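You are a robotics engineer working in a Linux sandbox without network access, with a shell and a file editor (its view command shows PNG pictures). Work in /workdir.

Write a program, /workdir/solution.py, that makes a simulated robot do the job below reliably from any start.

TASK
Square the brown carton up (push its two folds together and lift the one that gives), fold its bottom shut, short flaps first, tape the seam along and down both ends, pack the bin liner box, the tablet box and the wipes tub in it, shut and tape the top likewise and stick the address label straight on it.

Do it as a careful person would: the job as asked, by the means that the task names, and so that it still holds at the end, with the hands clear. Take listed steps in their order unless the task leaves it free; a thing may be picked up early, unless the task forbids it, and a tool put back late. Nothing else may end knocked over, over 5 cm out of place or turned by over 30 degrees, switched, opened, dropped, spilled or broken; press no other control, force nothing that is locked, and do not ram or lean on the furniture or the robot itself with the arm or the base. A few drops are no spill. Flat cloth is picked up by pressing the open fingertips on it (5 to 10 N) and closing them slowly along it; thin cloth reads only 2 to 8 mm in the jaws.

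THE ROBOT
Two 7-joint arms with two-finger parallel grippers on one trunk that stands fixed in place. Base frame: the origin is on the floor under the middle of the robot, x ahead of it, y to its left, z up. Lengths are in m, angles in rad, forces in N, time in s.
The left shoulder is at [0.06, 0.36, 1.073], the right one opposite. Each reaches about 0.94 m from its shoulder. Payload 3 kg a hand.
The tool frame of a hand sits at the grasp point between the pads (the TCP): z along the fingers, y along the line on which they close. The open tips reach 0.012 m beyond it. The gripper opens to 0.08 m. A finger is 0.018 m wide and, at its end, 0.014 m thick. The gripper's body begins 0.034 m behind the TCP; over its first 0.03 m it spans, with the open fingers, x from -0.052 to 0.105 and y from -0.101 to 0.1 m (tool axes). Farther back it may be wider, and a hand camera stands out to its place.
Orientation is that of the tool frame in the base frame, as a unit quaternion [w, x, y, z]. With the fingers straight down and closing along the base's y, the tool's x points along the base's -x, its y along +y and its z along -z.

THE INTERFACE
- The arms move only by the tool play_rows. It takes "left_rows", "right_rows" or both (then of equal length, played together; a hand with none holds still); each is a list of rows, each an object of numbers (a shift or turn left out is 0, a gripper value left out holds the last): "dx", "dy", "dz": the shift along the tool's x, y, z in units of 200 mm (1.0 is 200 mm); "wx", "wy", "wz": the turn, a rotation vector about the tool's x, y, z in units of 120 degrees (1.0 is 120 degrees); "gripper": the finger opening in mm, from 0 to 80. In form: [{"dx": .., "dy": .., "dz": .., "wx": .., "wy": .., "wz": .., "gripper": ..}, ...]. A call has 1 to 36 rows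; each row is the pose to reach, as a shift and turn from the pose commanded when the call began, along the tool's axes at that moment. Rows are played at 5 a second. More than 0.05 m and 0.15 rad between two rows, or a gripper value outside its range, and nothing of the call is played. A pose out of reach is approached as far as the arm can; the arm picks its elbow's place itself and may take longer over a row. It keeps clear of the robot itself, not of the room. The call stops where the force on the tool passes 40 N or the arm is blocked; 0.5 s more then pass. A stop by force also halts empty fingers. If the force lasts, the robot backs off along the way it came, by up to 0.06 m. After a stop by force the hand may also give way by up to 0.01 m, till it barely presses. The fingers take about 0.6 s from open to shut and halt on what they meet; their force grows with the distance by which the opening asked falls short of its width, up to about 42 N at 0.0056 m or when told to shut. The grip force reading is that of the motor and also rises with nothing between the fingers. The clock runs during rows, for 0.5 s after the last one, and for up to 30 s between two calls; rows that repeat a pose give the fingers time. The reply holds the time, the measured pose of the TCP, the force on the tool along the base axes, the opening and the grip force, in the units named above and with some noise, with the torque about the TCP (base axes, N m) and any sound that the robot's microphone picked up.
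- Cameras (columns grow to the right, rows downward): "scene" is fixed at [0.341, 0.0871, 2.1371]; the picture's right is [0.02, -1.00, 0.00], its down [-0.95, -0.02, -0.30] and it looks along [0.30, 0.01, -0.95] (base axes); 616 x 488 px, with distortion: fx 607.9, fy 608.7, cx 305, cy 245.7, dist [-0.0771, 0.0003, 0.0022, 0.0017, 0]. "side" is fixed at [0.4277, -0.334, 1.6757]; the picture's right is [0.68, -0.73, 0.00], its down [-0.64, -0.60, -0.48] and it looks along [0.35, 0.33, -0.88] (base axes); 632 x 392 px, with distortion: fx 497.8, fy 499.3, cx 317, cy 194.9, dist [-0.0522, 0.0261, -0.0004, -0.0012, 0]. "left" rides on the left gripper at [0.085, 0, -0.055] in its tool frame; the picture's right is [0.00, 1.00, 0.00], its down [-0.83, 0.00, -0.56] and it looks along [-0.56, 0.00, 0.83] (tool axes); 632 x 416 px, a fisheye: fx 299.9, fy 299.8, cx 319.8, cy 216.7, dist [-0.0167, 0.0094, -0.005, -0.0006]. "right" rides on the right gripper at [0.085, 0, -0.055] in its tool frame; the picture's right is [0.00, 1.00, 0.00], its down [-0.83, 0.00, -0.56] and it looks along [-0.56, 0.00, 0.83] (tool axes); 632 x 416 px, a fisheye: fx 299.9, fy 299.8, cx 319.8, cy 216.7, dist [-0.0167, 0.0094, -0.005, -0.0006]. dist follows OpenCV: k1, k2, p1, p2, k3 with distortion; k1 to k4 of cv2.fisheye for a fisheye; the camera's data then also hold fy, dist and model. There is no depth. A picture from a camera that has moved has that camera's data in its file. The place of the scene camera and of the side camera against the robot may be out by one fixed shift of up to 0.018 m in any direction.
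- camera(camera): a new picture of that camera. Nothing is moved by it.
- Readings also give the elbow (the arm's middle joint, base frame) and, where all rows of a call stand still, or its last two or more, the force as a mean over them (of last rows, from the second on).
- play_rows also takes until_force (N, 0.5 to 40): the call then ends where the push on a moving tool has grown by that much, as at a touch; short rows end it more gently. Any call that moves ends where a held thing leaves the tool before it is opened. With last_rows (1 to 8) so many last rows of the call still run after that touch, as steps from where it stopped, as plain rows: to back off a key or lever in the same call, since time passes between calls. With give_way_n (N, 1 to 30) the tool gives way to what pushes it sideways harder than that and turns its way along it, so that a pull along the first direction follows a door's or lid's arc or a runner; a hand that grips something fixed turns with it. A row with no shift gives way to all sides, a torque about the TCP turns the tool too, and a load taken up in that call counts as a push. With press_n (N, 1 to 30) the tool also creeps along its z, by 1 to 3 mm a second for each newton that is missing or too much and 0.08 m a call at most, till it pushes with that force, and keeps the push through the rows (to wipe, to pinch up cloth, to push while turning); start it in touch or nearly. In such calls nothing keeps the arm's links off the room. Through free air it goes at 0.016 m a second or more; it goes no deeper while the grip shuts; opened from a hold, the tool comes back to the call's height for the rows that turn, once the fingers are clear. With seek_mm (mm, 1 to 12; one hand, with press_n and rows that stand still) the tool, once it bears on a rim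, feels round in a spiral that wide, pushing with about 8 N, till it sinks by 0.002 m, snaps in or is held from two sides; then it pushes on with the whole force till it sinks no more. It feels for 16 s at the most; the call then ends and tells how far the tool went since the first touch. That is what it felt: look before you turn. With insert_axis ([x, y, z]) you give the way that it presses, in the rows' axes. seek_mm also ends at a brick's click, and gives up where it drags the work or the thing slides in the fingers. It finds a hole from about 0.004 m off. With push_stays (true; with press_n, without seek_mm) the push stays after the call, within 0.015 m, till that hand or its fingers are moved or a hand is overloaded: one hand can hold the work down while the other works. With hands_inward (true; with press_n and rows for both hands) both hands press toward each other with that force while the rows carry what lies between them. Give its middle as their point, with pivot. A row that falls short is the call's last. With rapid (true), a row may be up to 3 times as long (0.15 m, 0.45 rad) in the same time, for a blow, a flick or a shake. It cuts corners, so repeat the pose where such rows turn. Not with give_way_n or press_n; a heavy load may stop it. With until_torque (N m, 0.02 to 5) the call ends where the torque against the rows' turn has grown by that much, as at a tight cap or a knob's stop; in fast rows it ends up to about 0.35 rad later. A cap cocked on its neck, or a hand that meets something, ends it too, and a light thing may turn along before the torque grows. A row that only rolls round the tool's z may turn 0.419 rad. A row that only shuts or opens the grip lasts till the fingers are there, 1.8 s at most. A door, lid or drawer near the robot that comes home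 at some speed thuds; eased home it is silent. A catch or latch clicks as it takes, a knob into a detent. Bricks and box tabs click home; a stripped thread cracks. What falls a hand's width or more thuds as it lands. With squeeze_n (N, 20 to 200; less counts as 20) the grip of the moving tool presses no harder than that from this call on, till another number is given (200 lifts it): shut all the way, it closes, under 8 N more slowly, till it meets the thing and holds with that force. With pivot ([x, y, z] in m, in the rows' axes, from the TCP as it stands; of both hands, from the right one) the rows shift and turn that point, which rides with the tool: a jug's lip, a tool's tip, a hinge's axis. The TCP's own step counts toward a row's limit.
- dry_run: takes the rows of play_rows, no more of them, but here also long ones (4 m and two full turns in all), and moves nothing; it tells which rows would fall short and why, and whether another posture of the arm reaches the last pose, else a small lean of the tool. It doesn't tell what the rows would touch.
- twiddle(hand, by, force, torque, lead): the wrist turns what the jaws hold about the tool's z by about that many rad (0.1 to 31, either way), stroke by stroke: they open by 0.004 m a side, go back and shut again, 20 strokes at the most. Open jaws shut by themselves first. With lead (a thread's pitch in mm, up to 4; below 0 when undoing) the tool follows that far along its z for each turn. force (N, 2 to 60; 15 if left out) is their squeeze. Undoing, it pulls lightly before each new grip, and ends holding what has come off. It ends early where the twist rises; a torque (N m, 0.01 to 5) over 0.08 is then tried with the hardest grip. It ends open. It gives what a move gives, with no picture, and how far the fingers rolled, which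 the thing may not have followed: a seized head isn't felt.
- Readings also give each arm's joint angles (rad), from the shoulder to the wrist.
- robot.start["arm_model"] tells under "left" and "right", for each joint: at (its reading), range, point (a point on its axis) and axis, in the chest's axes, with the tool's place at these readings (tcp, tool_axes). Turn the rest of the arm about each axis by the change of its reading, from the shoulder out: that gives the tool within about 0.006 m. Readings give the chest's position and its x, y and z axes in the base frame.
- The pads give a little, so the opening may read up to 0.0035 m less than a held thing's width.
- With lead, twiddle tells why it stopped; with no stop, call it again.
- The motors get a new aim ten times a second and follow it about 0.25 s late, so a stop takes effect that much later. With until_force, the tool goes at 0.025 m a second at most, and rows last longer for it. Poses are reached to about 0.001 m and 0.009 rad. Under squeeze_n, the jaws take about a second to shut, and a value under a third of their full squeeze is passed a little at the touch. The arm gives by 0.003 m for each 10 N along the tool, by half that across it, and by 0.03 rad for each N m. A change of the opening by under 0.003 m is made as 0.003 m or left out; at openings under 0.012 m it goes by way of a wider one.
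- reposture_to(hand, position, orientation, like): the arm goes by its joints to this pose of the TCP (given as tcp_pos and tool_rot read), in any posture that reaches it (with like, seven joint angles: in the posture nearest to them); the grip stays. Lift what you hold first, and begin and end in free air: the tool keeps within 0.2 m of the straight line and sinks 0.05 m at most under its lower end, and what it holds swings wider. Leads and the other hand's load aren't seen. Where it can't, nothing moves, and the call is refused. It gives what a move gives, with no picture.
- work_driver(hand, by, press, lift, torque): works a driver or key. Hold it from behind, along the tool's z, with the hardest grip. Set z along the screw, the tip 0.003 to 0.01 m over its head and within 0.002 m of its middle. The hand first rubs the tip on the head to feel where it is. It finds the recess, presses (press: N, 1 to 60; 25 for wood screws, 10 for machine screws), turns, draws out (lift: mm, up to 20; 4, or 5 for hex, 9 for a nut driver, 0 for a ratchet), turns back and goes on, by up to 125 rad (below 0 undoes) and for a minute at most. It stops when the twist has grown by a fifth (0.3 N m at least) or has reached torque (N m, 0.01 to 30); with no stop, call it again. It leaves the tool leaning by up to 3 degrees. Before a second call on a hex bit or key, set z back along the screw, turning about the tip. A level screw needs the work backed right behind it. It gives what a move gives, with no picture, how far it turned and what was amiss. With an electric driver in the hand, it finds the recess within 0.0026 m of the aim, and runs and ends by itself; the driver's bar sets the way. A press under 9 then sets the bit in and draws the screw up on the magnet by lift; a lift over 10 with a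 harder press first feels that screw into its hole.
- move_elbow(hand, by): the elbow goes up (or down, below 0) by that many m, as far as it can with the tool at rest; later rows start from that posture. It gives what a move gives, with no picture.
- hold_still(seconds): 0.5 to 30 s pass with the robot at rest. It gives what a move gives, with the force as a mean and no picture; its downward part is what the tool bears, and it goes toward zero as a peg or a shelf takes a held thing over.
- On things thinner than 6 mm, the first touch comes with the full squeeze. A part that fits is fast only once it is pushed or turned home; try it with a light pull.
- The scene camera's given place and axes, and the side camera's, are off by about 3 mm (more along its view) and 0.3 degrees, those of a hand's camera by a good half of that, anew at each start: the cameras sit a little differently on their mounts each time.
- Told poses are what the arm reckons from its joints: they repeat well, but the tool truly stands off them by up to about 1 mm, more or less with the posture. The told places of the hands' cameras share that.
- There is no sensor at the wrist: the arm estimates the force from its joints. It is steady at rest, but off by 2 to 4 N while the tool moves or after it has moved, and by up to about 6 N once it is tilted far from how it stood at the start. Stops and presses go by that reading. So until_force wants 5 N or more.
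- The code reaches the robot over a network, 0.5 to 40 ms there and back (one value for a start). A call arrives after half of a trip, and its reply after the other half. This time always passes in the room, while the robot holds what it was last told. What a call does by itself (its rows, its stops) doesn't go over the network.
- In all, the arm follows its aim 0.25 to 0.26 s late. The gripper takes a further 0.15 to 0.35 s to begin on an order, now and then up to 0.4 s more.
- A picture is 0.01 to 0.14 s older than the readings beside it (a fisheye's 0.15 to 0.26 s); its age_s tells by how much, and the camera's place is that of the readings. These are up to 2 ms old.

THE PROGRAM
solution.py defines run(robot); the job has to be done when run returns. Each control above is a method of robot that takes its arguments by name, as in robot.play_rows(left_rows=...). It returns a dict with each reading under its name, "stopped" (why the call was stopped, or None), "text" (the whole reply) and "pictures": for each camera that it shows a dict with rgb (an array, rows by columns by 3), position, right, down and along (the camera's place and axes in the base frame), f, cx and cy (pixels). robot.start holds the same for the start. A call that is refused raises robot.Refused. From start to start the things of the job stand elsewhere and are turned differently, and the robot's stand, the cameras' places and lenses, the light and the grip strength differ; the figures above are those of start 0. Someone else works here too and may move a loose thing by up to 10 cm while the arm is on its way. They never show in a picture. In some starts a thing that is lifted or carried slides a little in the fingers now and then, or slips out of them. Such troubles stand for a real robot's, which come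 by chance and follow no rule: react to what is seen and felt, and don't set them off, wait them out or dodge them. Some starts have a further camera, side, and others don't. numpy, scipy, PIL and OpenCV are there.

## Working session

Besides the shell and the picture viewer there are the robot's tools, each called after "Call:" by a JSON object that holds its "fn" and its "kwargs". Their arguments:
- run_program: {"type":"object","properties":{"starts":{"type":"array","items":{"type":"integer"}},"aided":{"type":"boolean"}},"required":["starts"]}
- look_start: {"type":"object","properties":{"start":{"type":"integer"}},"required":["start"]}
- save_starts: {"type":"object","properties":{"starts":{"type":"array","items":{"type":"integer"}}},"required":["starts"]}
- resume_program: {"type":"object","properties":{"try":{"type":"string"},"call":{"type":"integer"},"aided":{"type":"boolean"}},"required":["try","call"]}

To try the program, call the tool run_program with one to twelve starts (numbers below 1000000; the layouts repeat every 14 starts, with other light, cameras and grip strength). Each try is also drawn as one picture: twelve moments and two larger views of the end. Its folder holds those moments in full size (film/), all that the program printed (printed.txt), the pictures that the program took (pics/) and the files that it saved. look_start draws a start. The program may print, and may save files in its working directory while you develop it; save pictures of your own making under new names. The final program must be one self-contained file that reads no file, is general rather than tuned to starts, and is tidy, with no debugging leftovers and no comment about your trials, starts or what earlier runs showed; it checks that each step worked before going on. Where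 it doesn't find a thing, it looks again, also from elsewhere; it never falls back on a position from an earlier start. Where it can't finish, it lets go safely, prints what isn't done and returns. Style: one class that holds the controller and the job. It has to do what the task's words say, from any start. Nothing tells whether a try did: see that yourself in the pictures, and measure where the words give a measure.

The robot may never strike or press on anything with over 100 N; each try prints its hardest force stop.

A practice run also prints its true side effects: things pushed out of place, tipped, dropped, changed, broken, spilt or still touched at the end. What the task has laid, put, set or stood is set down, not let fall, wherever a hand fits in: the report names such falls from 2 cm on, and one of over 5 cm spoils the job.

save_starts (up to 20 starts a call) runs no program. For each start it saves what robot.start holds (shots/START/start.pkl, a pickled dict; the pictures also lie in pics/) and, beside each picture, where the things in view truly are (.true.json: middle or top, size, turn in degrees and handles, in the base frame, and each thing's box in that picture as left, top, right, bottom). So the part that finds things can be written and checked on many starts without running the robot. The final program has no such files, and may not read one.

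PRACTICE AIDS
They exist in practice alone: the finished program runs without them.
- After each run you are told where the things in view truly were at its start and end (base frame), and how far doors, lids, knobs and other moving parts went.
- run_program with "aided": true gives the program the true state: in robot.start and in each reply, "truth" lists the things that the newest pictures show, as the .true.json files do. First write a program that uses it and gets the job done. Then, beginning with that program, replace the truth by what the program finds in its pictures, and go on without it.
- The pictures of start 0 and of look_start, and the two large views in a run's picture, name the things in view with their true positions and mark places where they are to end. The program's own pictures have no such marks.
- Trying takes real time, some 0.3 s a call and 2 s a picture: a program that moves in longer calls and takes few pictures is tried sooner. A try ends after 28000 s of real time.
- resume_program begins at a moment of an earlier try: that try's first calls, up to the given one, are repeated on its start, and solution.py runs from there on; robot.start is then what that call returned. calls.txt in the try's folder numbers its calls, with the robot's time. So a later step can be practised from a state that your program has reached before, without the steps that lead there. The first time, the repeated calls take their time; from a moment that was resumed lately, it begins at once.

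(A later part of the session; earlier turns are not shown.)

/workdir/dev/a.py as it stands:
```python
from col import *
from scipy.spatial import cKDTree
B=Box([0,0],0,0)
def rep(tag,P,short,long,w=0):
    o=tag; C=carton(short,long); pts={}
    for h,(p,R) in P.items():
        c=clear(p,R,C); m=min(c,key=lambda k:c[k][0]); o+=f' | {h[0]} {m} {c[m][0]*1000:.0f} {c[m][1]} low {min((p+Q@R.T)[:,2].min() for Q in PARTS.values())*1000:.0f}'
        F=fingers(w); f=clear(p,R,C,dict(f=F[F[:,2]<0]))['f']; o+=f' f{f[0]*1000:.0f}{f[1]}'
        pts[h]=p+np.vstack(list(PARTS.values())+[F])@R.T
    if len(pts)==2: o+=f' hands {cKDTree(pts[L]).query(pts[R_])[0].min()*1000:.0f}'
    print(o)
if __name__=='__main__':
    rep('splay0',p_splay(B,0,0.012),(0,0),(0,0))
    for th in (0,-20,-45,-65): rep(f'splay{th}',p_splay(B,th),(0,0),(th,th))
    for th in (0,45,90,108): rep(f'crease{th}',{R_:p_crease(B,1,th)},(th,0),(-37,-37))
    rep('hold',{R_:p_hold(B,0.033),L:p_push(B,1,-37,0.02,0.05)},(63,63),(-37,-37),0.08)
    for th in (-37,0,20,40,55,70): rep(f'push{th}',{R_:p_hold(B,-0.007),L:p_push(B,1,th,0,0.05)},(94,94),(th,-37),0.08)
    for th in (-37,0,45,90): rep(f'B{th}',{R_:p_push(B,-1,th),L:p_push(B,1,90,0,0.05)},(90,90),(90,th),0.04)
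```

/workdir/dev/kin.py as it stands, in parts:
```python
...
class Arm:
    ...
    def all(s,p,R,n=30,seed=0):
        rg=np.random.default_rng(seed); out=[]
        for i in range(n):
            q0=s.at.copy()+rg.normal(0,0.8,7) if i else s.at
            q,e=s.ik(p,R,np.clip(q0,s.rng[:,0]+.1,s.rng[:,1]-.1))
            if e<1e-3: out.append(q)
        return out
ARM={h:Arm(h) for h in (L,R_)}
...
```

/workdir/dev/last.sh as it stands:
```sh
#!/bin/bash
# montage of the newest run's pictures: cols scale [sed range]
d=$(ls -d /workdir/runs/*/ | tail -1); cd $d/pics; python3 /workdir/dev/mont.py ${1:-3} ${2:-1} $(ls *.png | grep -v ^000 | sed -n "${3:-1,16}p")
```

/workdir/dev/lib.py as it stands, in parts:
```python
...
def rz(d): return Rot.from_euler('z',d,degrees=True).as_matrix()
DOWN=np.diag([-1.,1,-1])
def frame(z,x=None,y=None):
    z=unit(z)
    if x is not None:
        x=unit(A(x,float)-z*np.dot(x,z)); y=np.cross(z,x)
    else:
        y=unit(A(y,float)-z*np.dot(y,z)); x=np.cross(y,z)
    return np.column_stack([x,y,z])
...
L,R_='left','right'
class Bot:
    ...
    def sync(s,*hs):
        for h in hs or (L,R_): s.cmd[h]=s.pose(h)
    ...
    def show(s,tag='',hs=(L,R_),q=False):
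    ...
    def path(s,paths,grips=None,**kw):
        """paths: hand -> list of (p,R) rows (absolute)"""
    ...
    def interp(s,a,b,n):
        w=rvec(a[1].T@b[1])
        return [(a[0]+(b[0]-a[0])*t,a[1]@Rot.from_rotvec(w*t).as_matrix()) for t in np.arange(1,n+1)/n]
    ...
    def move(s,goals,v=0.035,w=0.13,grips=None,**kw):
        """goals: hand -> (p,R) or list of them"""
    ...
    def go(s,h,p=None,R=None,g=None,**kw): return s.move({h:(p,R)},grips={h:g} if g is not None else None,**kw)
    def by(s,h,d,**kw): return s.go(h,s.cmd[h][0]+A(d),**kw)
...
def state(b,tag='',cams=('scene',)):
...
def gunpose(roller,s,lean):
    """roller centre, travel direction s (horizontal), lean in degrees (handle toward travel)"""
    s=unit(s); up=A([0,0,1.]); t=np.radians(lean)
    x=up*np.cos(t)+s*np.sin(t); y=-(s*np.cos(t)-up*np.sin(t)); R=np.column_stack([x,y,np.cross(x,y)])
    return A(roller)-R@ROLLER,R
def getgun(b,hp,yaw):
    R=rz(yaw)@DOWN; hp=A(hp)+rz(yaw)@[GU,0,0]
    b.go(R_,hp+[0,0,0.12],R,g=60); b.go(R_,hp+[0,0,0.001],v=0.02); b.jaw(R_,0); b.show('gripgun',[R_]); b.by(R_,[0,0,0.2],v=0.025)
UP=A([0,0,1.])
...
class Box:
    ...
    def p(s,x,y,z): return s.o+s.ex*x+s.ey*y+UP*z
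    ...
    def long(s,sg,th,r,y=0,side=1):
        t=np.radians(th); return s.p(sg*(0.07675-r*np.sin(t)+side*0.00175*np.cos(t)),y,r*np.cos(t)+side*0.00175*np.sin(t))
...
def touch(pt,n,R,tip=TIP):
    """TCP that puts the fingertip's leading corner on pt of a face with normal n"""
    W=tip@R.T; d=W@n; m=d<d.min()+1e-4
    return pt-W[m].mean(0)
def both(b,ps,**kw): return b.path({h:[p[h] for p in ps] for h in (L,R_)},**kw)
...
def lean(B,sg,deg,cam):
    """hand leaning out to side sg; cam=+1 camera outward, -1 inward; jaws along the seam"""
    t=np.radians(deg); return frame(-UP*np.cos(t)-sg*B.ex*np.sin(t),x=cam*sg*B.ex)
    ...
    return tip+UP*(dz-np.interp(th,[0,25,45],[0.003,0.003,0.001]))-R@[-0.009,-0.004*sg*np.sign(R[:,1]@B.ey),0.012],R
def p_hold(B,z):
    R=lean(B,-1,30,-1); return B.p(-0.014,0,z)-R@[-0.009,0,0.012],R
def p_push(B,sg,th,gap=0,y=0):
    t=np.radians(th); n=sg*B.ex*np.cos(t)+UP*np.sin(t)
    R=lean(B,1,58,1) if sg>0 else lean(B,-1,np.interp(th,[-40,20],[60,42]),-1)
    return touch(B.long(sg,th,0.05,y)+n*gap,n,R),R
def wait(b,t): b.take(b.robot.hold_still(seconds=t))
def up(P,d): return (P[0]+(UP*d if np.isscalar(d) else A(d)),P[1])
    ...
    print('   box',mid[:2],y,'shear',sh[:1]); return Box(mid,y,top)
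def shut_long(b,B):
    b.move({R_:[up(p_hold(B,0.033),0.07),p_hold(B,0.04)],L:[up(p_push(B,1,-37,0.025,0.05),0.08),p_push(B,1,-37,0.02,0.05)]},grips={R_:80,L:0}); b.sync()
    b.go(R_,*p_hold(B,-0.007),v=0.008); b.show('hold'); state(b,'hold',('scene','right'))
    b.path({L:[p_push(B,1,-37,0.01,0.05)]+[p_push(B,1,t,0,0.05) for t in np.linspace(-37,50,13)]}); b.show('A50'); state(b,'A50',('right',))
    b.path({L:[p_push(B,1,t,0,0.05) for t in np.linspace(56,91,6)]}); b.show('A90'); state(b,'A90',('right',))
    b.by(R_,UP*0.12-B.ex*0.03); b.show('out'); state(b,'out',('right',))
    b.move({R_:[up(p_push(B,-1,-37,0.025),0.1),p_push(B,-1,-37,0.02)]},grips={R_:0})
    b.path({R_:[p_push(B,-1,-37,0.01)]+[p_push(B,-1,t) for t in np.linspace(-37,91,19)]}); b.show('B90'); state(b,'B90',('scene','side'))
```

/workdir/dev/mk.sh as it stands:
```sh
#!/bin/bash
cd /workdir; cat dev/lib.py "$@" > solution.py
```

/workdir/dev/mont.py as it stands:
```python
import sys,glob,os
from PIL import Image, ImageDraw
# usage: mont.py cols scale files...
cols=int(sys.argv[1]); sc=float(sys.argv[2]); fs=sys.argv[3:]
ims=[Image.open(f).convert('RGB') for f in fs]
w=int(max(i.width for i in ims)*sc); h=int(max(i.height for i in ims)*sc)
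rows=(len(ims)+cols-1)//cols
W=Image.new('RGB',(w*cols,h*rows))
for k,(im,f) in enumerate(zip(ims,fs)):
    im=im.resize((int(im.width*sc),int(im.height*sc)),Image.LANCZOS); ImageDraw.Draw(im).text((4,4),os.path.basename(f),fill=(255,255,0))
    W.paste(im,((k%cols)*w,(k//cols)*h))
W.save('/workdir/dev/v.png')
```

Call:
{"fn": "resume_program", "kwargs": {"try": "026_start0", "call": 66, "aided": true}}

```text
start 0: the program ran to its end; ended at 202 s after 29 calls; force stops 1, the hardest at 40 N; side effects: parcel front bottom is still touched; picture: runs/027_start0/film.png
truly, at the start (base frame, m): brown carton middle [0.74, 0.025, 0.752], turned -90.0 degrees; bin liner box middle [0.708, 0.396, 0.772], turned 97.0 degrees; brown carton inside top [0.695, 0.025, 0.828], turned -90.0 degrees; tablet box middle [0.768, 0.261, 0.775], turned -127.0 degrees; wipes tub middle [0.607, 0.333, 0.785], turned 42.0 degrees; address label middle [0.875, 0.31, 0.825], turned -90.0 degrees; brown carton back bottom flap middle [0.651, -0.125, 0.761], turned to 0.0 degrees (shut 90.0, open 0.0); brown carton front bottom flap middle [0.651, 0.025, 0.752], turned to 0.0 degrees (shut 90.0, open 0.0); brown carton left bottom flap middle [0.655, 0.06, 0.758], turned to 0.0 degrees (shut 90.0, open 0.0)
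truly, at the end (base frame, m): brown carton middle [0.675, -0.206, 0.871], turned -3.0 degrees; bin liner box middle [0.708, 0.396, 0.772], turned 97.0 degrees; brown carton inside top [0.679, -0.137, 0.926], turned -3.0 degrees; tablet box middle [0.768, 0.261, 0.775], turned -127.0 degrees; wipes tub middle [0.607, 0.333, 0.785], turned 42.0 degrees; address label middle [0.875, 0.31, 0.825], turned -90.0 degrees; brown carton back bottom flap middle [0.681, -0.086, 0.974], turned to 30.3 degrees (shut 90.0, open 0.0); brown carton left bottom flap middle [0.605, -0.133, 0.93], turned to 88.0 degrees (shut 90.0, open 0.0); brown carton front bottom flap middle [0.677, -0.182, 0.942], turned to 64.4 degrees (shut 90.0, open 0.0); brown carton back wall middle [0.683, -0.054, 0.894], turned to 90.0 degrees (shut 90.0, open 0.0); brown carton right bottom flap middle [0.752, -0.141, 0.93], turned to 88.1 degrees (shut 90.0, open 0.0); brown carton left wall middle [0.568, -0.124, 0.882], turned to 90.0 degrees (shut 90.0, open 0.0); brown carton right wall middle [0.791, -0.136, 0.882], turned to 90.0 degrees (shut 90.0, open 0.0); brown carton back top flap middle [0.684, -0.04, 0.807], turned to -1.3 degrees (shut 90.0, open 0.0); brown carton front top flap middle [0.676, -0.183, 0.785], turned to 13.8 degrees (shut 90.0, open 0.0); brown carton left top flap middle [0.568, -0.111, 0.799], turned to -0.0 degrees (shut 90.0, open 0.0)
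truly, parts that move: brown carton back bottom flap turns from 90 (shut) to 0 (open) degrees: 0 at the start, -62.6 to 64.4 on the way, 30.3 at the end; brown carton front bottom flap turns from 90 (shut) to 0 (open) degrees: 0 at the start, -75.2 to 64.4 on the way, 64.4 at the end; brown carton left bottom flap turns from 90 (shut) to 0 (open) degrees: 0 at the start, 0 to 107.4 on the way, 88 at the end; brown carton right bottom flap turns from 90 (shut) to 0 (open) degrees: -0 at the start, -0 to 107.3 on the way, 88.1 at the end; brown carton right wall turns from 90 (shut) to 0 (open) degrees: 89.2 at the start, 79.1 to 90 on the way, 90 at the end; brown carton left wall turns from 90 (shut) to 0 (open) degrees: 89.2 at the start, 79.1 to 90 on the way, 90 at the end; brown carton back wall turns from 90 (shut) to 0 (open) degrees: 90.8 at the start, 90 to 100.9 on the way, 90 at the end; brown carton front top flap turns from 90 (shut) to 0 (open) degrees: 0.8 at the start, -1 to 13.8 on the way, 13.8 at the end
   front [0.662, -0.157, 0.876] -3.0 t90 lW=84.4 bW=95.6 fB=-34.5 bB=-35.1 rT=1.2 
   box [ 0.6735 -0.081 ] 87.0 shear [5.599999999999994]
crease t=157 |r [716 -90 921] e[-0.2 -0.7 1.8] F[-1.3 -0.1 3.4] w0.0
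   front [0.667, -0.162, 0.876] -4.0 t90 lW=87.6 bW=92.4 rB=107.3 fB=-34.5 bB=-35.1 rT=1.2 fT=1.5 
   front [0.667, -0.161, 0.876] -4.0 t90 lW=87.4 bW=92.6 rB=63.4 fB=-34.5 bB=-35.1 rT=1.2 fT=1.3 
   box [ 0.675  -0.0845] 86.0 shear [2.5999999999999943]
crease t=174 |r [632 -88 920] e[0.6 -1.1 1.1] F[-0.5 -1.7 3.8] w0.0
   front [0.665, -0.16, 0.876] -4.0 t90 lW=88.0 bW=92.0 lB=107.4 rB=69.8 fB=-34.4 bB=-35.0 fT=0.7 bT=1.1 
   front [0.665, -0.16, 0.876] -4.0 t90 lW=87.9 bW=92.1 lB=63.5 rB=63.4 fB=-34.4 bB=-35.0 fT=0.7 bT=1.1 
   box [ 0.673  -0.0835] 86.0 shear [2.0999999999999943]
hold t=190 |l [633 58 952] e[-0.3 0.3 -0.1] F[-0.3 -0.1 0.7] w0.0 |r [672 -95 936] e[0.3 0.5 1.3] F[-0.7 0.2 3.3] w79.4
   front [0.658, -0.158, 0.876] -4.0 t90 lW=87.7 bW=92.3 lB=93.4 rB=94.0 fB=-34.4 bB=-35.0 rT=1.2 fT=0.7 bT=1.1 
A50 t=193 |l [626 -34 976] e[0.0 1.1 1.5] F[-2.6 5.6 6.0] w0.0 |r [673 -97 936] e[0.8 -1.1 1.2] F[-0.2 -1.7 2.3] w79.8
   front [0.67, -0.178, 0.876] 4.0 t90 lW=87.4 bW=92.6 lB=93.9 rB=93.9 fB=-34.4 bB=26.9 rT=1.2 fT=1.8 bT=1.0 
A90 t=195 |l [627 -49 957] e[1.3 -0.6 15.2] F[-1.9 2.4 35.3] w0.0 |r [673 -96 932] e[0.5 -0.5 -2.0] F[1.5 -0.8 -4.7] w79.4
   front [0.67, -0.176, 0.876] 4.0 t90 lW=87.4 bW=92.6 lB=97.2 rB=97.0 fB=-34.4 bB=64.4 rT=1.2 fT=0.6 bT=2.2 
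out t=196 |l [626 -48 961] e[0.1 -0.4 19.2] F[-1.0 2.6 5.5] w8.0 |r [672 -100 941] e[0.0 0.0 0.0] F[0.1 -1.1 1.8] w79.6
   >> stopped in row 2 (left hand): the force on the tool passed its limit at 40 N (the readings are from after the 
   front [0.673, -0.181, 0.876] 4.0 t90 lW=88.0 bW=92.0 lB=88.9 rB=88.7 fB=-34.3 bB=54.7 rT=1.2 fT=1.5 
B90 t=202 |l [627 -47 957] e[1.5 0.8 15.7] F[0.3 -0.1 2.1] w0.0 |r [672 -110 945] e[0.5 1.1 2.4] F[-2.2 -1.2 8.7] w0.0
   front [0.675, -0.206, 0.871] -3.0 t81 lW=90.0 bW=90.0 lB=88.0 rB=88.1 fB=64.4 bB=30.3 fT=13.8 bT=-1.3
```

```bash
cd /workdir; ls runs/027_start0/pics/*.png; dev/last.sh 3 0.8 7,12
```

```text
runs/027_start0/pics/089_scene.png
runs/027_start0/pics/090_scene.png
runs/027_start0/pics/096_scene.png
runs/027_start0/pics/099_right.png
runs/027_start0/pics/104_scene.png
runs/027_start0/pics/107_right.png
runs/027_start0/pics/110_scene.png
runs/027_start0/pics/111_right.png
runs/027_start0/pics/113_right.png
runs/027_start0/pics/115_right.png
runs/027_start0/pics/117_right.png
runs/027_start0/pics/121_scene.png
runs/027_start0/pics/122_side.png
```

View /workdir/dev/v.png

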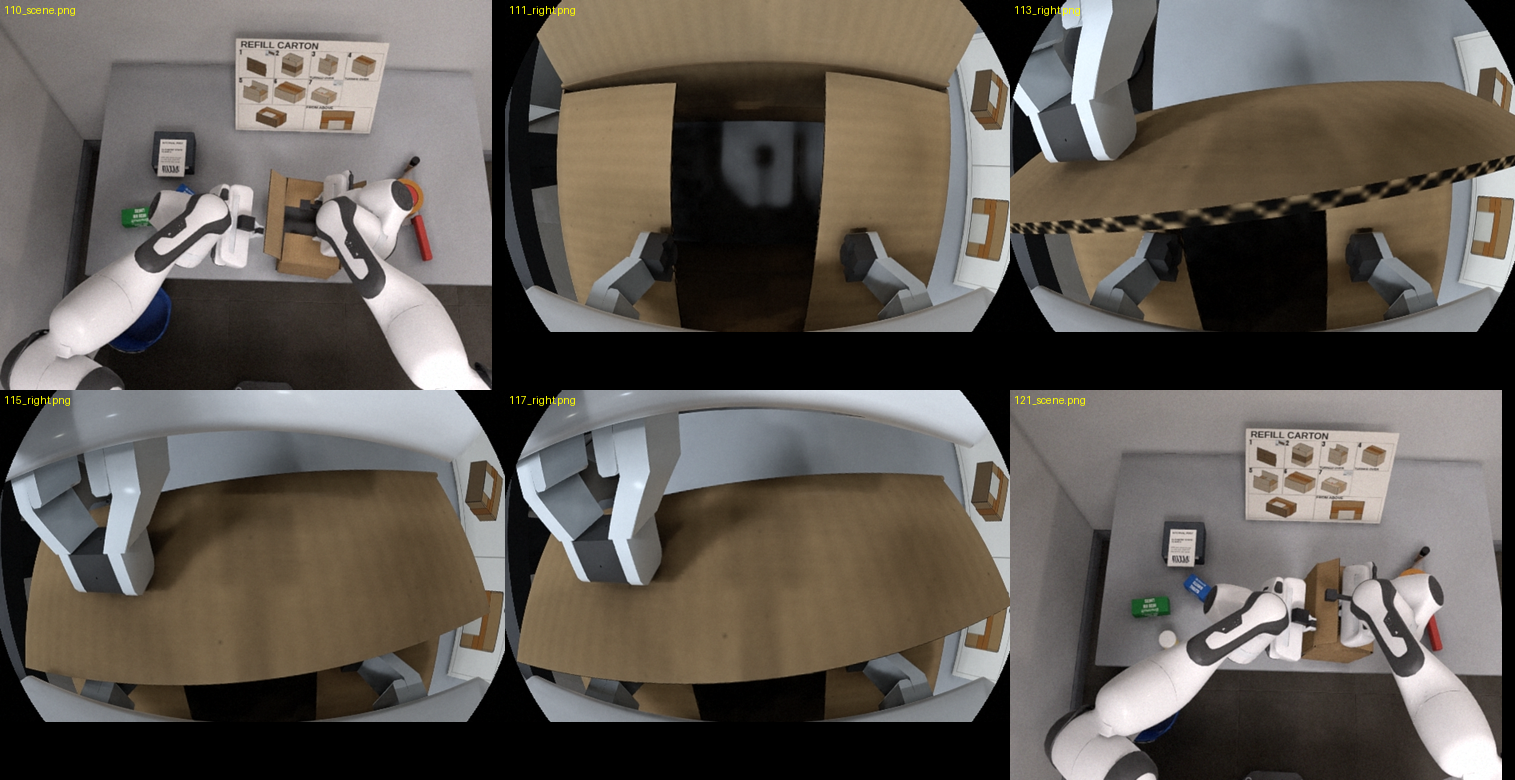

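```bash
cd /workdir/dev; cat > t.py <<'E'
from a import *
def hold(z,lat,le): 
    R=lean(B,-1,le,-1); return B.p(lat,0,z)-R@[-0.009,0,0.012],R
def push(th,le,cam,r=0.05,y=0.05):
    t=np.radians(th); n=B.ex*np.cos(t)+UP*np.sin(t); R=lean(B,1,le,cam); return touch(B.long(1,th,r,y),n,R),R
for lat,le in ((-0.014,30),(-0.014,36),(-0.01,42)):
  for ple,cam in ((58,1),(70,1),(80,1),(70,-1),(80,-1)):
    for th in (20,45):
        rep(f'{lat} {le} {ple} {cam} th{th}',{R_:hold(-0.007,lat,le),L:push(th,ple,cam,0.066,0)},(94,94),(th,-42),0.08)
E
python3 t.py
```

```text
-0.014 30 58 1 th20 | r black 10 L1 low 21 f10S0 | l body 44 L0 low -2 f12L0 hands 34
-0.014 30 58 1 th45 | r black 10 L1 low 21 f10S0 | l body 42 L0 low -2 f12L0 hands 3
-0.014 30 70 1 th20 | r black 10 L1 low 21 f10S0 | l body 46 L0 low -16 f12L0 hands 37
-0.014 30 70 1 th45 | r black 10 L1 low 21 f10S0 | l cam 32 wl0 low -22 f11L0 hands 14
-0.014 30 80 1 th20 | r black 10 L1 low 21 f10S0 | l body 43 L0 low -22 f12L0 hands 33
-0.014 30 80 1 th45 | r black 10 L1 low 21 f10S0 | l cam 22 wl0 low -36 f10L0 hands 23
-0.014 30 70 -1 th20 | r black 10 L1 low 21 f10S0 | l body 46 L0 low 33 f12L0 hands 37
-0.014 30 70 -1 th45 | r black 10 L1 low 21 f10S0 | l black 33 L0 low 27 f11L0 hands 14
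-0.014 30 80 -1 th20 | r black 10 L1 low 21 f10S0 | l body 43 L0 low 30 f12L0 hands 33
-0.014 30 80 -1 th45 | r black 10 L1 low 21 f10S0 | l black 22 L0 low 15 f10L0 hands 23
-0.014 36 58 1 th20 | r black 3 L1 low 14 f9S0 | l body 44 L0 low -2 f12L0 hands 44
-0.014 36 58 1 th45 | r black 3 L1 low 14 f9S0 | l body 42 L0 low -2 f12L0 hands 15
-0.014 36 70 1 th20 | r black 3 L1 low 14 f9S0 | l body 46 L0 low -16 f12L0 hands 46
-0.014 36 70 1 th45 | r black 3 L1 low 14 f9S0 | l cam 32 wl0 low -22 f11L0 hands 25
-0.014 36 80 1 th20 | r black 3 L1 low 14 f9S0 | l body 43 L0 low -22 f12L0 hands 40
-0.014 36 80 1 th45 | r black 3 L1 low 14 f9S0 | l cam 22 wl0 low -36 f10L0 hands 35
-0.014 36 70 -1 th20 | r black 3 L1 low 14 f9S0 | l body 46 L0 low 33 f12L0 hands 46
-0.014 36 70 -1 th45 | r black 3 L1 low 14 f9S0 | l black 33 L0 low 27 f11L0 hands 27
-0.014 36 80 -1 th20 | r black 3 L1 low 14 f9S0 | l body 43 L0 low 30 f12L0 hands 40
-0.014 36 80 -1 th45 | r black 3 L1 low 14 f9S0 | l black 22 L0 low 15 f10L0 hands 37
-0.01 42 58 1 th20 | r black 0 L1 low 7 f8S0 | l body 44 L0 low -2 f12L0 hands 49
-0.01 42 58 1 th45 | r black 0 L1 low 7 f8S0 | l body 42 L0 low -2 f12L0 hands 19
-0.01 42 70 1 th20 | r black 0 L1 low 7 f8S0 | l body 46 L0 low -16 f12L0 hands 52
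-0.01 42 70 1 th45 | r black 0 L1 low 7 f8S0 | l cam 32 wl0 low -22 f11L0 hands 31
-0.01 42 80 1 th20 | r black 0 L1 low 7 f8S0 | l body 43 L0 low -22 f12L0 hands 46
-0.01 42 80 1 th45 | r black 0 L1 low 7 f8S0 | l cam 22 wl0 low -36 f10L0 hands 42
-0.01 42 70 -1 th20 | r black 0 L1 low 7 f8S0 | l body 46 L0 low 33 f12L0 hands 52
-0.01 42 70 -1 th45 | r black 0 L1 low 7 f8S0 | l black 33 L0 low 27 f11L0 hands 37
-0.01 42 80 -1 th20 | r black 0 L1 low 7 f8S0 | l body 43 L0 low 30 f12L0 hands 46
-0.01 42 80 -1 th45 | r black 0 L1 low 7 f8S0 | l black 22 L0 low 15 f10L0 hands 42
```

```bash
cd /workdir/dev; python3 - <<'E'
s=open('lib.py').read()
i=s.index('def p_hold'); j=s.index('def wait')
s=s[:i]+'''def p_hold(B,z):
    R=lean(B,-1,33,-1); return B.p(-0.012,0,z)-R@[-0.009,0,0.012],R
def p_push(B,sg,th,gap=0,y=0):
    t=np.radians(th); n=sg*B.ex*np.cos(t)+UP*np.sin(t)
    R=lean(B,1,np.interp(th,[-30,45,85],[75,70,48]),1) if sg>0 else lean(B,-1,np.interp(th,[-40,20],[60,42]),-1)
    return touch(B.long(sg,th,np.interp(th,[30,85],[0.066,0.05]) if sg>0 else 0.058,y)+n*gap,n,R),R
'''+s[j:]
i=s.index('def shut_long')
s=s[:i]+'''def shut_long(b,B):
    b.move({R_:[up(p_hold(B,0.033),0.07),p_hold(B,0.04)],L:[up(p_push(B,1,-37,0.025),0.08),p_push(B,1,-37,0.02)]},grips={R_:80,L:0}); b.sync()
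    b.go(R_,*p_hold(B,-0.007),v=0.008); b.show('hold'); state(b,'hold',('right',))
    b.path({L:[p_push(B,1,-37,0.01)]+[p_push(B,1,t) for t in np.linspace(-37,5,7)]}); b.show('A5'); state(b,'A5',('right',))
    b.path({L:[p_push(B,1,t) for t in np.linspace(11,47,7)]}); b.show('A47'); state(b,'A47',('right',))
    b.by(R_,-b.cmd[R_][1][:,2]*0.11); b.show('out'); state(b,'out',('right',))
    b.path({L:[p_push(B,1,t) for t in np.linspace(53,93,8)]}); b.show('A90'); state(b,'A90',('right',))
    b.move({R_:[up(p_push(B,-1,-37,0.025),0.08),p_push(B,-1,-37,0.02)]},grips={R_:0})
    b.path({R_:[p_push(B,-1,-37,0.01)]+[p_push(B,-1,t) for t in np.linspace(-37,92,19)]}); b.show('B90'); state(b,'B90',('scene','side'))
'''
open('lib.py','w').write(s)
E
cat > e1.py <<'E'
def run(robot):
    b=Bot(robot); B=Box([0.668,-0.0835],86,0.9265)
    shut_long(b,B)
E
./mk.sh dev/e1.py; grep -n camera ../runs/027_start0/calls.txt | tail -9
```

```text
78:78 182.8 s camera
81:81 185.3 s camera
84:84 189.6 s camera
85:85 189.6 s camera
87:87 193.0 s camera
89:89 194.8 s camera
91:91 195.7 s camera
94:94 202.3 s camera
95:95 202.4 s camera
```

Call:
{"fn": "resume_program", "kwargs": {"try": "027_start0", "call": 81, "aided": true}}

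```text
start 0: the program ran to its end; ended at 204 s after 15 calls; force stops 1, the hardest at 46 N; side effects: parcel back bottom is still touched; parcel front bottom is still touched; picture: runs/028_start0/film.png
truly, at the start (base frame, m): brown carton middle [0.74, 0.025, 0.752], turned -90.0 degrees; bin liner box middle [0.708, 0.396, 0.772], turned 97.0 degrees; brown carton inside top [0.695, 0.025, 0.828], turned -90.0 degrees; tablet box middle [0.768, 0.261, 0.775], turned -127.0 degrees; wipes tub middle [0.607, 0.333, 0.785], turned 42.0 degrees; address label middle [0.875, 0.31, 0.825], turned -90.0 degrees; brown carton back bottom flap middle [0.651, -0.125, 0.761], turned to 0.0 degrees (shut 90.0, open 0.0); brown carton front bottom flap middle [0.651, 0.025, 0.752], turned to 0.0 degrees (shut 90.0, open 0.0); brown carton left bottom flap middle [0.655, 0.06, 0.758], turned to 0.0 degrees (shut 90.0, open 0.0)
truly, at the end (base frame, m): brown carton middle [0.673, -0.204, 0.883], turned -5.0 degrees; bin liner box middle [0.708, 0.396, 0.772], turned 97.0 degrees; brown carton inside top [0.679, -0.125, 0.924], turned -5.0 degrees; tablet box middle [0.768, 0.261, 0.775], turned -127.0 degrees; wipes tub middle [0.607, 0.333, 0.785], turned 42.0 degrees; address label middle [0.875, 0.31, 0.825], turned -90.0 degrees; brown carton back bottom flap middle [0.686, -0.051, 0.965], turned to 5.8 degrees (shut 90.0, open 0.0); brown carton front bottom flap middle [0.674, -0.196, 0.972], turned to 5.9 degrees (shut 90.0, open 0.0); brown carton back wall middle [0.686, -0.051, 0.876], turned to 90.1 degrees (shut 90.0, open 0.0); brown carton left bottom flap middle [0.602, -0.118, 0.944], turned to 63.4 degrees (shut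 90.0, open 0.0); brown carton right bottom flap middle [0.757, -0.131, 0.944], turned to 63.4 degrees (shut 90.0, open 0.0); brown carton left wall middle [0.568, -0.118, 0.88], turned to 89.9 degrees (shut 90.0, open 0.0); brown carton back top flap middle [0.685, -0.057, 0.788], turned to 2.4 degrees (shut 90.0, open 0.0); brown carton right wall middle [0.791, -0.137, 0.88], turned to 89.9 degrees (shut 90.0, open 0.0); brown carton front top flap middle [0.673, -0.208, 0.795], turned to 0.0 degrees (shut 90.0, open 0.0); brown carton left top flap middle [0.567, -0.122, 0.795], turned to -0.0 degrees (shut 90.0, open 0.0)
truly, parts that move: brown carton back bottom flap turns from 90 (shut) to 0 (open) degrees: 0 at the start, -35.1 to 36 on the way, 5.8 at the end; brown carton front bottom flap turns from 90 (shut) to 0 (open) degrees: 0 at the start, -55.4 to 5.9 on the way, 5.9 at the end; brown carton left bottom flap turns from 90 (shut) to 0 (open) degrees: 0 at the start, 0 to 107.4 on the way, 63.4 at the end; brown carton right bottom flap turns from 90 (shut) to 0 (open) degrees: -0 at the start, -0 to 107.3 on the way, 63.4 at the end; brown carton left wall turns from 90 (shut) to 0 (open) degrees: 84.4 at the start, 84.4 to 89.9 on the way, 89.9 at the end; brown carton right wall turns from 90 (shut) to 0 (open) degrees: 84.4 at the start, 84.4 to 89.9 on the way, 89.9 at the end; brown carton back wall turns from 90 (shut) to 0 (open) degrees: 95.6 at the start, 90.1 to 95.6 on the way, 90.1 at the end; brown carton front top flap turns from 90 (shut) to 0 (open) degrees: 0.1 at the start, -5.6 to 8.8 on the way, 0 at the end
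hold t=190 |l [679 64 961] e[0.1 0.2 -0.2] F[-0.3 1.2 2.3] w0.0 |r [667 -94 935] e[-0.6 -0.0 0.5] F[-1.5 0.4 3.9] w79.6
   front [0.668, -0.16, 0.876] -4.0 t90 lW=87.9 bW=92.1 lB=95.0 rB=94.3 fB=-34.4 bB=-35.0 fT=0.7 bT=1.0 
A5 t=192 |l [675 4 987] e[0.6 1.1 -0.3] F[-0.8 4.6 0.1] w0.0 |r [667 -96 934] e[-0.4 -1.5 0.0] F[-2.2 -2.2 3.6] w79.8
   front [0.668, -0.162, 0.876] -4.0 t90 lW=88.1 bW=91.9 lB=95.5 rB=94.8 fB=-34.4 bB=2.9 fT=1.6 bT=0.9 
A47 t=194 |l [672 -40 983] e[0.6 2.4 1.0] F[-0.1 6.7 5.5] w0.0 |r [668 -96 935] e[0.5 -2.0 0.3] F[-0.9 -2.8 2.7] w79.6
   front [0.667, -0.172, 0.876] -4.0 t89 lW=88.1 bW=91.9 lB=96.0 rB=95.1 fB=-34.4 bB=36.0 fT=8.8 bT=1.0 
out t=196 |l [671 -42 982] e[0.3 0.2 -0.5] F[0.0 1.7 0.5] w0.0 |r [663 -154 1025] e[-0.1 0.2 -1.3] F[-0.1 0.5 -0.5] w79.6
   front [0.665, -0.207, 0.876] -4.0 t90 lW=88.9 bW=91.1 lB=63.5 rB=70.9 fB=-34.3 bB=4.9 rT=1.2 bT=-1.5 
A90 t=198 |l [670 -54 940] e[-0.2 0.4 -0.2] F[-0.8 1.4 1.7] w0.0 |r [663 -154 1026] e[0.1 0.0 -0.3] F[-0.4 0.1 -0.5] w79.6
   front [0.665, -0.223, 0.876] -4.0 t90 lW=89.3 bW=90.7 lB=63.3 rB=64.1 fB=-34.2 bB=4.7 rT=1.2 bT=-1.0 
B90 t=204 |l [678 -32 940] e[7.9 21.9 -0.7] F[-1.2 5.8 2.8] w0.0 |r [672 -141 985] e[0.0 0.0 0.0] F[-0.1 -4.8 2.0] w0.0
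   >> stopped in row 17 (right hand): the force on the tool passed its limit at 46 N (the readings are from after th
   front [0.673, -0.204, 0.883] -5.0 t93 lW=89.9 bW=90.1 lB=63.4 rB=63.4 fB=5.9 bB=5.8 bT=2.5
```

```bash
cd /workdir/dev; python3 - <<'E'
s=open('lib.py').read()
i=s.index('def p_hold'); j=s.index('def wait')
s=s[:i]+'''def p_hold(B,z):
    R=lean(B,-1,28,-1); return B.p(-0.02,0,z)-R@[-0.009,0,0.012],R
def p_push(B,sg,th,gap=0,y=0):
    t=np.radians(th); n=sg*B.ex*np.cos(t)+UP*np.sin(t)
    R=lean(B,1,np.interp(th,[-30,60,90],[75,70,52]),1) if sg>0 else lean(B,-1,np.interp(th,[-40,20],[60,42]),-1)
    return touch(B.long(sg,th,np.interp(th,[-15,40],[0.071,0.055]) if sg>0 else 0.058,y)+n*gap,n,R),R
'''+s[j:]
i=s.index('def shut_long')
s=s[:i]+'''def shut_long(b,B):
    b.move({R_:[up(p_hold(B,0.033),0.07),p_hold(B,0.04)],L:[up(p_push(B,1,-37,0.025),0.08),p_push(B,1,-37,0.02)]},grips={R_:80,L:0}); b.sync()
    b.go(R_,*p_hold(B,-0.011),v=0.008); b.show('hold'); state(b,'hold',('right',))
    b.path({L:[p_push(B,1,-37,0.01)]+[p_push(B,1,t) for t in np.linspace(-37,5,9)]}); b.show('A5'); state(b,'A5',('right',))
    b.path({L:[p_push(B,1,t) for t in np.linspace(9,40,9)]}); b.show('A40'); state(b,'A40',('right',))
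    b.path({L:[p_push(B,1,t) for t in np.linspace(45,70,6)]}); b.show('A70'); state(b,'A70',('right',))
    b.by(R_,UP*0.02); b.by(R_,-b.cmd[R_][1][:,2]*0.09); b.show('out'); state(b,'out',('right',))
    b.path({L:[p_push(B,1,t) for t in np.linspace(75,95,5)]}); b.show('A90'); state(b,'A90',('right',))
    b.move({R_:[up(p_push(B,-1,-37,0.025),0.08),p_push(B,-1,-37,0.02)]},grips={R_:0})
    b.path({R_:[p_push(B,-1,-37,0.01)]+[p_push(B,-1,t) for t in np.linspace(-37,92,19)]}); b.show('B90'); state(b,'B90',('scene','side'))
'''
open('lib.py','w').write(s)
E
./mk.sh dev/e1.py; cat > t.py <<'E'
from a import *
for th in (5,40,55,70): rep(f'th{th}',{R_:p_hold(B,-0.011),L:p_push(B,1,th)},(98,98),(th,-35),0.08)
for th in (0,45,70,90): rep(f'B{th}',{R_:p_push(B,-1,th),L:p_push(B,1,92)},(90,90),(90,th),0.0)
E
python3 t.py
```

```text
th5 | r black 3 L1 low 19 f9S0 | l body 44 L0 low -26 f12L0 hands 46
th40 | r black 3 L1 low 19 f9S0 | l body 39 L0 low -28 f11L0 hands 26
th55 | r black 3 L1 low 19 f9S0 | l body 31 L0 low -37 f10L0 hands 17
th70 | r black 3 L1 low 19 f9S0 | l body 25 L0 low -40 f9L0 hands 1
B0 | r body 34 L1 low 51 f9L1 | l body 17 L0 low -39 f6L0 hands 99
B45 | r body 45 L1 low 44 f12L1 | l body 17 L0 low -39 f6L0 hands 55
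B70 | r black 37 L1 low 35 f11L1 | l body 17 L0 low -39 f6L0 hands 28
B90 | r black 18 L1 low 15 f9L1 | l body 17 L0 low -39 f6L0 hands 16
```

Call:
{"fn": "resume_program", "kwargs": {"try": "027_start0", "call": 81, "aided": true}}

```text
start 0: the program ran to its end; ended at 208 s after 18 calls; force stops 0; side effects: parcel back bottom is still touched; parcel front bottom is still touched; picture: runs/029_start0/film.png
truly, at the start (base frame, m): brown carton middle [0.74, 0.025, 0.752], turned -90.0 degrees; bin liner box middle [0.708, 0.396, 0.772], turned 97.0 degrees; brown carton inside top [0.695, 0.025, 0.828], turned -90.0 degrees; tablet box middle [0.768, 0.261, 0.775], turned -127.0 degrees; wipes tub middle [0.607, 0.333, 0.785], turned 42.0 degrees; address label middle [0.875, 0.31, 0.825], turned -90.0 degrees; brown carton back bottom flap middle [0.651, -0.125, 0.761], turned to 0.0 degrees (shut 90.0, open 0.0); brown carton front bottom flap middle [0.651, 0.025, 0.752], turned to 0.0 degrees (shut 90.0, open 0.0); brown carton left bottom flap middle [0.655, 0.06, 0.758], turned to 0.0 degrees (shut 90.0, open 0.0)
truly, at the end (base frame, m): brown carton middle [0.668, -0.16, 0.876], turned -4.0 degrees; bin liner box middle [0.708, 0.396, 0.772], turned 97.0 degrees; brown carton inside top [0.673, -0.083, 0.921], turned -4.0 degrees; tablet box middle [0.768, 0.261, 0.775], turned -127.0 degrees; wipes tub middle [0.607, 0.333, 0.785], turned 42.0 degrees; address label middle [0.875, 0.31, 0.825], turned -90.0 degrees; brown carton back bottom flap middle [0.682, -0.045, 0.927], turned to 90.3 degrees (shut 90.0, open 0.0); brown carton front bottom flap middle [0.67, -0.122, 0.927], turned to 89.5 degrees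 (shut 90.0, open 0.0); brown carton left bottom flap middle [0.603, -0.08, 0.923], turned to 90.0 degrees (shut 90.0, open 0.0); brown carton back wall middle [0.685, -0.007, 0.876], turned to 92.5 degrees (shut 90.0, open 0.0); brown carton right bottom flap middle [0.75, -0.087, 0.923], turned to 90.0 degrees (shut 90.0, open 0.0); brown carton left wall middle [0.565, -0.076, 0.876], turned to 87.5 degrees (shut 90.0, open 0.0); brown carton right wall middle [0.788, -0.091, 0.876], turned to 87.5 degrees (shut 90.0, open 0.0); brown carton back top flap middle [0.684, -0.012, 0.788], turned to 6.5 degrees (shut 90.0, open 0.0); brown carton front top flap middle [0.668, -0.16, 0.788], turned to 0.1 degrees (shut 90.0, open 0.0); brown carton left top flap middle [0.565, -0.076, 0.791], turned to -0.0 degrees (shut 90.0, open 0.0)
truly, parts that move: brown carton back bottom flap turns from 90 (shut) to 0 (open) degrees: 0 at the start, -35 to 90.3 on the way, 90.3 at the end; brown carton front bottom flap turns from 90 (shut) to 0 (open) degrees: 0 at the start, -34.4 to 89.5 on the way, 89.5 at the end; brown carton left bottom flap turns from 90 (shut) to 0 (open) degrees: 0 at the start, 0 to 99 on the way, 90 at the end; brown carton right bottom flap turns from 90 (shut) to 0 (open) degrees: 63.4 at the start, 63.4 to 97.4 on the way, 90 at the end; brown carton left wall turns from 90 (shut) to 0 (open) degrees: 87.9 at the start, 87.4 to 87.9 on the way, 87.5 at the end; brown carton back wall turns from 90 (shut) to 0 (open) degrees: 92.1 at the start, 92.1 to 92.6 on the way, 92.5 at the end; brown carton right wall turns from 90 (shut) to 0 (open) degrees: 87.9 at the start, 87.4 to 87.9 on the way, 87.5 at the end; brown carton left top flap turns from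 90 (shut) to 0 (open) degrees: -0 at the start, -0 to -0 on the way, -0 at the end
hold t=190 |l [679 66 965] e[-0.4 0.0 0.2] F[-0.9 1.3 1.6] w0.0 |r [667 -101 932] e[0.2 -0.3 1.2] F[-1.9 -0.9 3.5] w80.0
   front [0.669, -0.16, 0.876] -4.0 t90 lW=87.7 bW=92.3 lB=98.8 rB=97.3 fB=-34.4 bB=-35.0 fT=0.7 bT=1.1 
A5 t=193 |l [674 4 988] e[-0.4 0.9 1.1] F[-0.9 4.7 5.2] w0.0 |r [667 -102 932] e[0.2 -1.4 1.2] F[-0.9 -2.3 3.0] w79.8
   front [0.669, -0.161, 0.876] -4.0 t90 lW=87.7 bW=92.3 lB=98.7 rB=97.2 fB=-34.4 bB=3.4 fT=1.6 bT=0.9 
A40 t=195 |l [672 -30 983] e[0.0 2.1 0.5] F[0.3 7.2 3.5] w0.0 |r [668 -103 931] e[0.7 -1.9 0.9] F[-0.8 -3.2 2.2] w79.6
   front [0.668, -0.167, 0.876] -4.0 t90 lW=87.6 bW=92.4 lB=99.0 rB=97.4 fB=-34.4 bB=32.3 fT=5.8 bT=0.9 
A70 t=197 |l [670 -50 963] e[-0.3 0.7 3.1] F[-0.4 3.4 9.0] w0.0 |r [667 -102 932] e[0.6 -0.8 1.7] F[0.6 -1.1 2.2] w79.6
   front [0.668, -0.167, 0.876] -4.0 t90 lW=87.6 bW=92.4 lB=98.2 rB=96.7 fB=-34.4 bB=64.5 fT=6.1 bT=1.7 
out t=199 |l [670 -51 963] e[-0.3 0.2 2.6] F[-0.2 3.4 7.2] w0.0 |r [664 -144 1029] e[-0.0 -0.5 -0.5] F[-0.7 -0.5 -2.2] w79.6
   front [0.668, -0.167, 0.876] -4.0 t90 lW=87.5 bW=92.5 lB=87.0 rB=89.0 fB=-34.4 bB=65.0 fT=3.5 bT=1.3 
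A90 t=201 |l [669 -58 943] e[-0.4 -0.5 4.9] F[-0.9 0.2 12.4] w0.0 |r [664 -144 1030] e[-0.1 -0.2 -0.1] F[-0.6 -0.6 -1.4] w79.6
   front [0.667, -0.167, 0.876] -4.0 t90 lW=87.4 bW=92.6 lB=90.0 rB=90.0 fB=-34.4 bB=90.3 fT=2.6 bT=1.7 
B90 t=208 |l [670 -56 943] e[0.3 1.3 4.9] F[0.7 3.3 10.2] w0.0 |r [667 -105 944] e[0.8 -1.3 2.9] F[-1.5 -2.6 4.5] w0.0
   front [0.668, -0.16, 0.876] -4.0 t90 lW=87.5 bW=92.5 lB=90.0 rB=90.0 fB=89.5 bB=90.3 bT=6.5
```

```bash
cd /workdir/dev
cat >> lib.py <<'E'
def release_long(b,B):
    both(b,[{L:p_push(B,1,t),R_:p_push(B,-1,t)} for t in np.linspace(86,40,6)])
    b.move({h:(b.cmd[h][0]+UP*0.07+B.ex*s*0.08,None) for h,s in ((L,1),(R_,-1))})
def p_both(B,z,y=0.078): return B.p(0,y,z+0.012),frame(-UP,x=B.ey)
E
cat > e1.py <<'E'
def run(robot):
    b=Bot(robot); B=Box([0.676,-0.0835],86,0.9265)
    b.cmd={L:p_push(B,1,91),R_:p_push(B,-1,91)}
    wait(b,8); release_long(b,B); state(b,'rel')
    b.move({L:[up(p_both(B,0.1),B.ex*0.05),p_both(B,0.06)],R_:([0.66,-0.40,1.05],rz(10)@DOWN)},grips={L:36,R_:60}); b.sync(L)
    b.go(L,*p_both(B,-0.003),v=0.01); b.show('both',q=True); state(b,'both',('left',))
    getgun(b,[0.66,-0.419,0.779],10); b.show('lifted',[R_],q=True)
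    P=gunpose(B.p(0,-0.1135-0.012-0.02,-0.05),B.ey,0)
    b.move({R_:[([0.68,-0.36,1.12],None),([0.72,-0.30,1.18],P[1]),up(P,0.10),P]}); b.show('beside',q=True); state(b,'beside',('scene','side','right'))
E
./mk.sh dev/e1.py; tail -2 ../runs/029_start0/calls.txt;  cat > t.py <<'E'
from kin import *
B=Box([0.676,-0.0835],86,0.9265)
for y,z,le in ((-0.1455,-0.05,0),(-0.1455,0.05,0),(0,0.014,0),(0.11,0.014,45),(0.125,-0.05,48),(0.125,-0.05,30)):
    P=gunpose(B.p(0,y,z),B.ey,le); print(P[0],[q.round(1) for q in ARM[R_].all(*P,n=6)][:3])
E
python3 t.py
```

```text
98 207.5 s camera
99 207.6 s camera
[ 0.8551 -0.096   1.0705] [array([ 0.1,  1. , -0. ,  0.9,  1.6,  1.4,  1.2]), array([ 0.1,  1. , -0.1,  0.9,  1.7,  1.5,  1.2]), array([ 2.8, -1.3, -2. ,  1. ,  0.6,  1. ,  1.4])]
[ 0.8551 -0.096   1.1705] [array([ 0.1,  1. , -0. ,  0.8,  1.6,  1.4,  1.4]), array([ 0.2,  1. , -0.2,  0.8,  1.7,  1.5,  1.4]), array([ 2.8, -1.2, -2. ,  0.9,  0.6,  1.1,  1.5])]
[ 0.7099 -0.0859  1.1345] [array([ 0.2,  0.4, -0.1,  1.7,  1.7,  1.4,  1. ]), array([ 0.5,  0.4, -0.4,  1.8,  1.8,  1.5,  1. ]), array([ 2.3, -1. , -1.8,  1.8,  0.8,  0.7,  1.2])]
[ 0.4534 -0.0679  1.1017] [array([ 0.7, -0.2, -0.4,  2.6,  1.8,  1.3, -0.1]), array([ 1.8, -1.4, -1.4,  2.7,  0.7,  0.1,  0.4]), array([ 1.8, -1.5, -1.4,  2.7,  0.4,  0.1,  0.6])]
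[ 0.4302 -0.0663  1.0316] [array([ 0.7, -0.1, -0.5,  2.7,  1.9,  1.4, -0.3]), array([ 1.8, -1.6, -1.6,  2.8,  0.3,  0. ,  0.4]), array([ 1.8, -1.6, -1.6,  2.8,  0.4,  0. ,  0.3])]
[ 0.4839 -0.0701  1.0615] [array([ 0.6, -0. , -0.3,  2.5,  1.8,  1.4,  0.1]), array([ 1.9, -1.1, -1.5,  2.5,  1.2,  0.4,  0.1]), array([ 1.9, -1.5, -1.5,  2.6,  0.5,  0.1,  0.7])]
```

Call:
{"fn": "resume_program", "kwargs": {"try": "029_start0", "call": 99, "aided": true}}

```text
start 0: the program ran to its end; ended at 239 s after 15 calls; force stops 0; side effects: parcel back bottom is still touched; parcel front bottom is still touched; parcel gun is still touched; picture: runs/030_start0/film.png
truly, at the start (base frame, m): brown carton middle [0.74, 0.025, 0.752], turned -90.0 degrees; bin liner box middle [0.708, 0.396, 0.772], turned 97.0 degrees; brown carton inside top [0.695, 0.025, 0.828], turned -90.0 degrees; tablet box middle [0.768, 0.261, 0.775], turned -127.0 degrees; wipes tub middle [0.607, 0.333, 0.785], turned 42.0 degrees; address label middle [0.875, 0.31, 0.825], turned -90.0 degrees; brown carton back bottom flap middle [0.651, -0.125, 0.761], turned to 0.0 degrees (shut 90.0, open 0.0); brown carton front bottom flap middle [0.651, 0.025, 0.752], turned to 0.0 degrees (shut 90.0, open 0.0); brown carton left bottom flap middle [0.655, 0.06, 0.758], turned to 0.0 degrees (shut 90.0, open 0.0)
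truly, at the end (base frame, m): brown carton middle [0.672, -0.17, 0.876], turned -3.0 degrees; bin liner box middle [0.708, 0.396, 0.772], turned 97.0 degrees; brown carton inside top [0.676, -0.093, 0.921], turned -3.0 degrees; tablet box middle [0.768, 0.261, 0.775], turned -127.0 degrees; wipes tub middle [0.607, 0.333, 0.785], turned 42.0 degrees; address label middle [0.875, 0.31, 0.825], turned -90.0 degrees; brown carton left bottom flap middle [0.605, -0.091, 0.923], turned to 89.7 degrees (shut 90.0, open 0.0); brown carton left wall middle [0.567, -0.088, 0.876], turned to 87.4 degrees (shut 90.0, open 0.0); brown carton back bottom flap middle [0.684, -0.055, 0.927], turned to 90.0 degrees (shut 90.0, open 0.0); red tape gun middle [0.865, -0.095, 1.004], turned -175.0 degrees; brown carton front bottom flap middle [0.674, -0.132, 0.927], turned to 89.9 degrees (shut 90.0, open 0.0); brown carton back wall middle [0.686, -0.017, 0.876], turned to 92.6 degrees (shut 90.0, open 0.0); brown carton left top flap middle [0.567, -0.088, 0.791], turned to -0.0 degrees (shut 90.0, open 0.0); brown carton right bottom flap middle [0.753, -0.095, 0.923], turned to 89.7 degrees (shut 90.0, open 0.0); brown carton back top flap middle [0.686, -0.017, 0.788], turned to 0.5 degrees (shut 90.0, open 0.0); brown carton front top flap middle [0.672, -0.169, 0.788], turned to 1.5 degrees (shut 90.0, open 0.0)
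truly, parts that move: brown carton back bottom flap turns from 90 (shut) to 0 (open) degrees: 0 at the start, -35 to 90.3 on the way, 90 at the end; brown carton front bottom flap turns from 90 (shut) to 0 (open) degrees: 0 at the start, -34.4 to 90 on the way, 89.9 at the end; brown carton left bottom flap turns from 90 (shut) to 0 (open) degrees: 0 at the start, 0 to 99 on the way, 89.7 at the end; brown carton right bottom flap turns from 90 (shut) to 0 (open) degrees: 63.4 at the start, 63.4 to 97.4 on the way, 89.7 at the end; brown carton left wall turns from 90 (shut) to 0 (open) degrees: 87.9 at the start, 87.4 to 87.9 on the way, 87.4 at the end; brown carton back wall turns from 90 (shut) to 0 (open) degrees: 92.1 at the start, 92.1 to 92.6 on the way, 92.6 at the end; brown carton right wall turns from 90 (shut) to 0 (open) degrees: 87.9 at the start, 87.4 to 87.9 on the way, 87.4 at the end; brown carton left top flap turns from 90 (shut) to 0 (open) degrees: -0 at the start, -0 to -0 on the way, -0 at the end
   front [0.667, -0.162, 0.876] -4.0 t90 lW=87.7 bW=92.3 lB=88.7 rB=88.7 fB=52.0 bB=52.9 bT=1.7 
both t=225 |l [598 -80 941] e[-0.5 -1.4 5.4] F[-5.9 0.1 13.5] w35.5 T[0.12 -0.14 0.02] q[0.52 0.58 0.20 1.59 -0.13 0.98 0.69] |r [653 -400 1050] e[-6.9 0.3 -0.3] F[0.1 0.2 -0.7] w59.7 T[-0.08 -0.10 0.02] q[0.47 0.19 -0.56 1.92 0.11 1.07 -0.33]
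   front [0.672, -0.17, 0.876] -3.0 t90 lW=87.4 bW=92.6 lB=89.8 rB=89.8 fB=90.0 bB=90.1 fT=1.6 
gripgun t=230 |r [687 -413 780] e[-7.6 -0.3 -0.2] F[1.6 -1.2 2.9] w21.9
lifted t=232 |r [687 -412 979] e[-7.3 0.4 -1.0] F[-0.9 -0.6 -4.4] w21.9 T[-0.09 0.36 0.10] q[0.40 0.39 -0.53 1.85 0.23 0.98 -0.41]
beside t=239 |l [598 -80 941] e[0.0 -1.4 5.5] F[-2.8 -0.9 12.1] w35.7 T[0.13 -0.11 -0.01] q[0.52 0.58 0.20 1.59 -0.13 0.98 0.69] |r [848 -94 1070] e[-7.6 1.6 -1.0] F[-2.7 -0.5 -4.9] w21.9 T[0.21 -0.31 -0.13] q[0.21 1.00 -0.22 0.98 1.80 1.50 1.18]
   front [0.672, -0.17, 0.876] -3.0 t90 lW=87.4 bW=92.6 lB=89.7 rB=89.7 fB=89.9 bB=90.0 fT=1.5
```

```bash
cd /workdir; dev/last.sh 3 0.8 2,6; tail -3 runs/030_start0/calls.txt
```

```text
112 239.2 s camera
113 239.2 s camera
114 239.2 s camera
```

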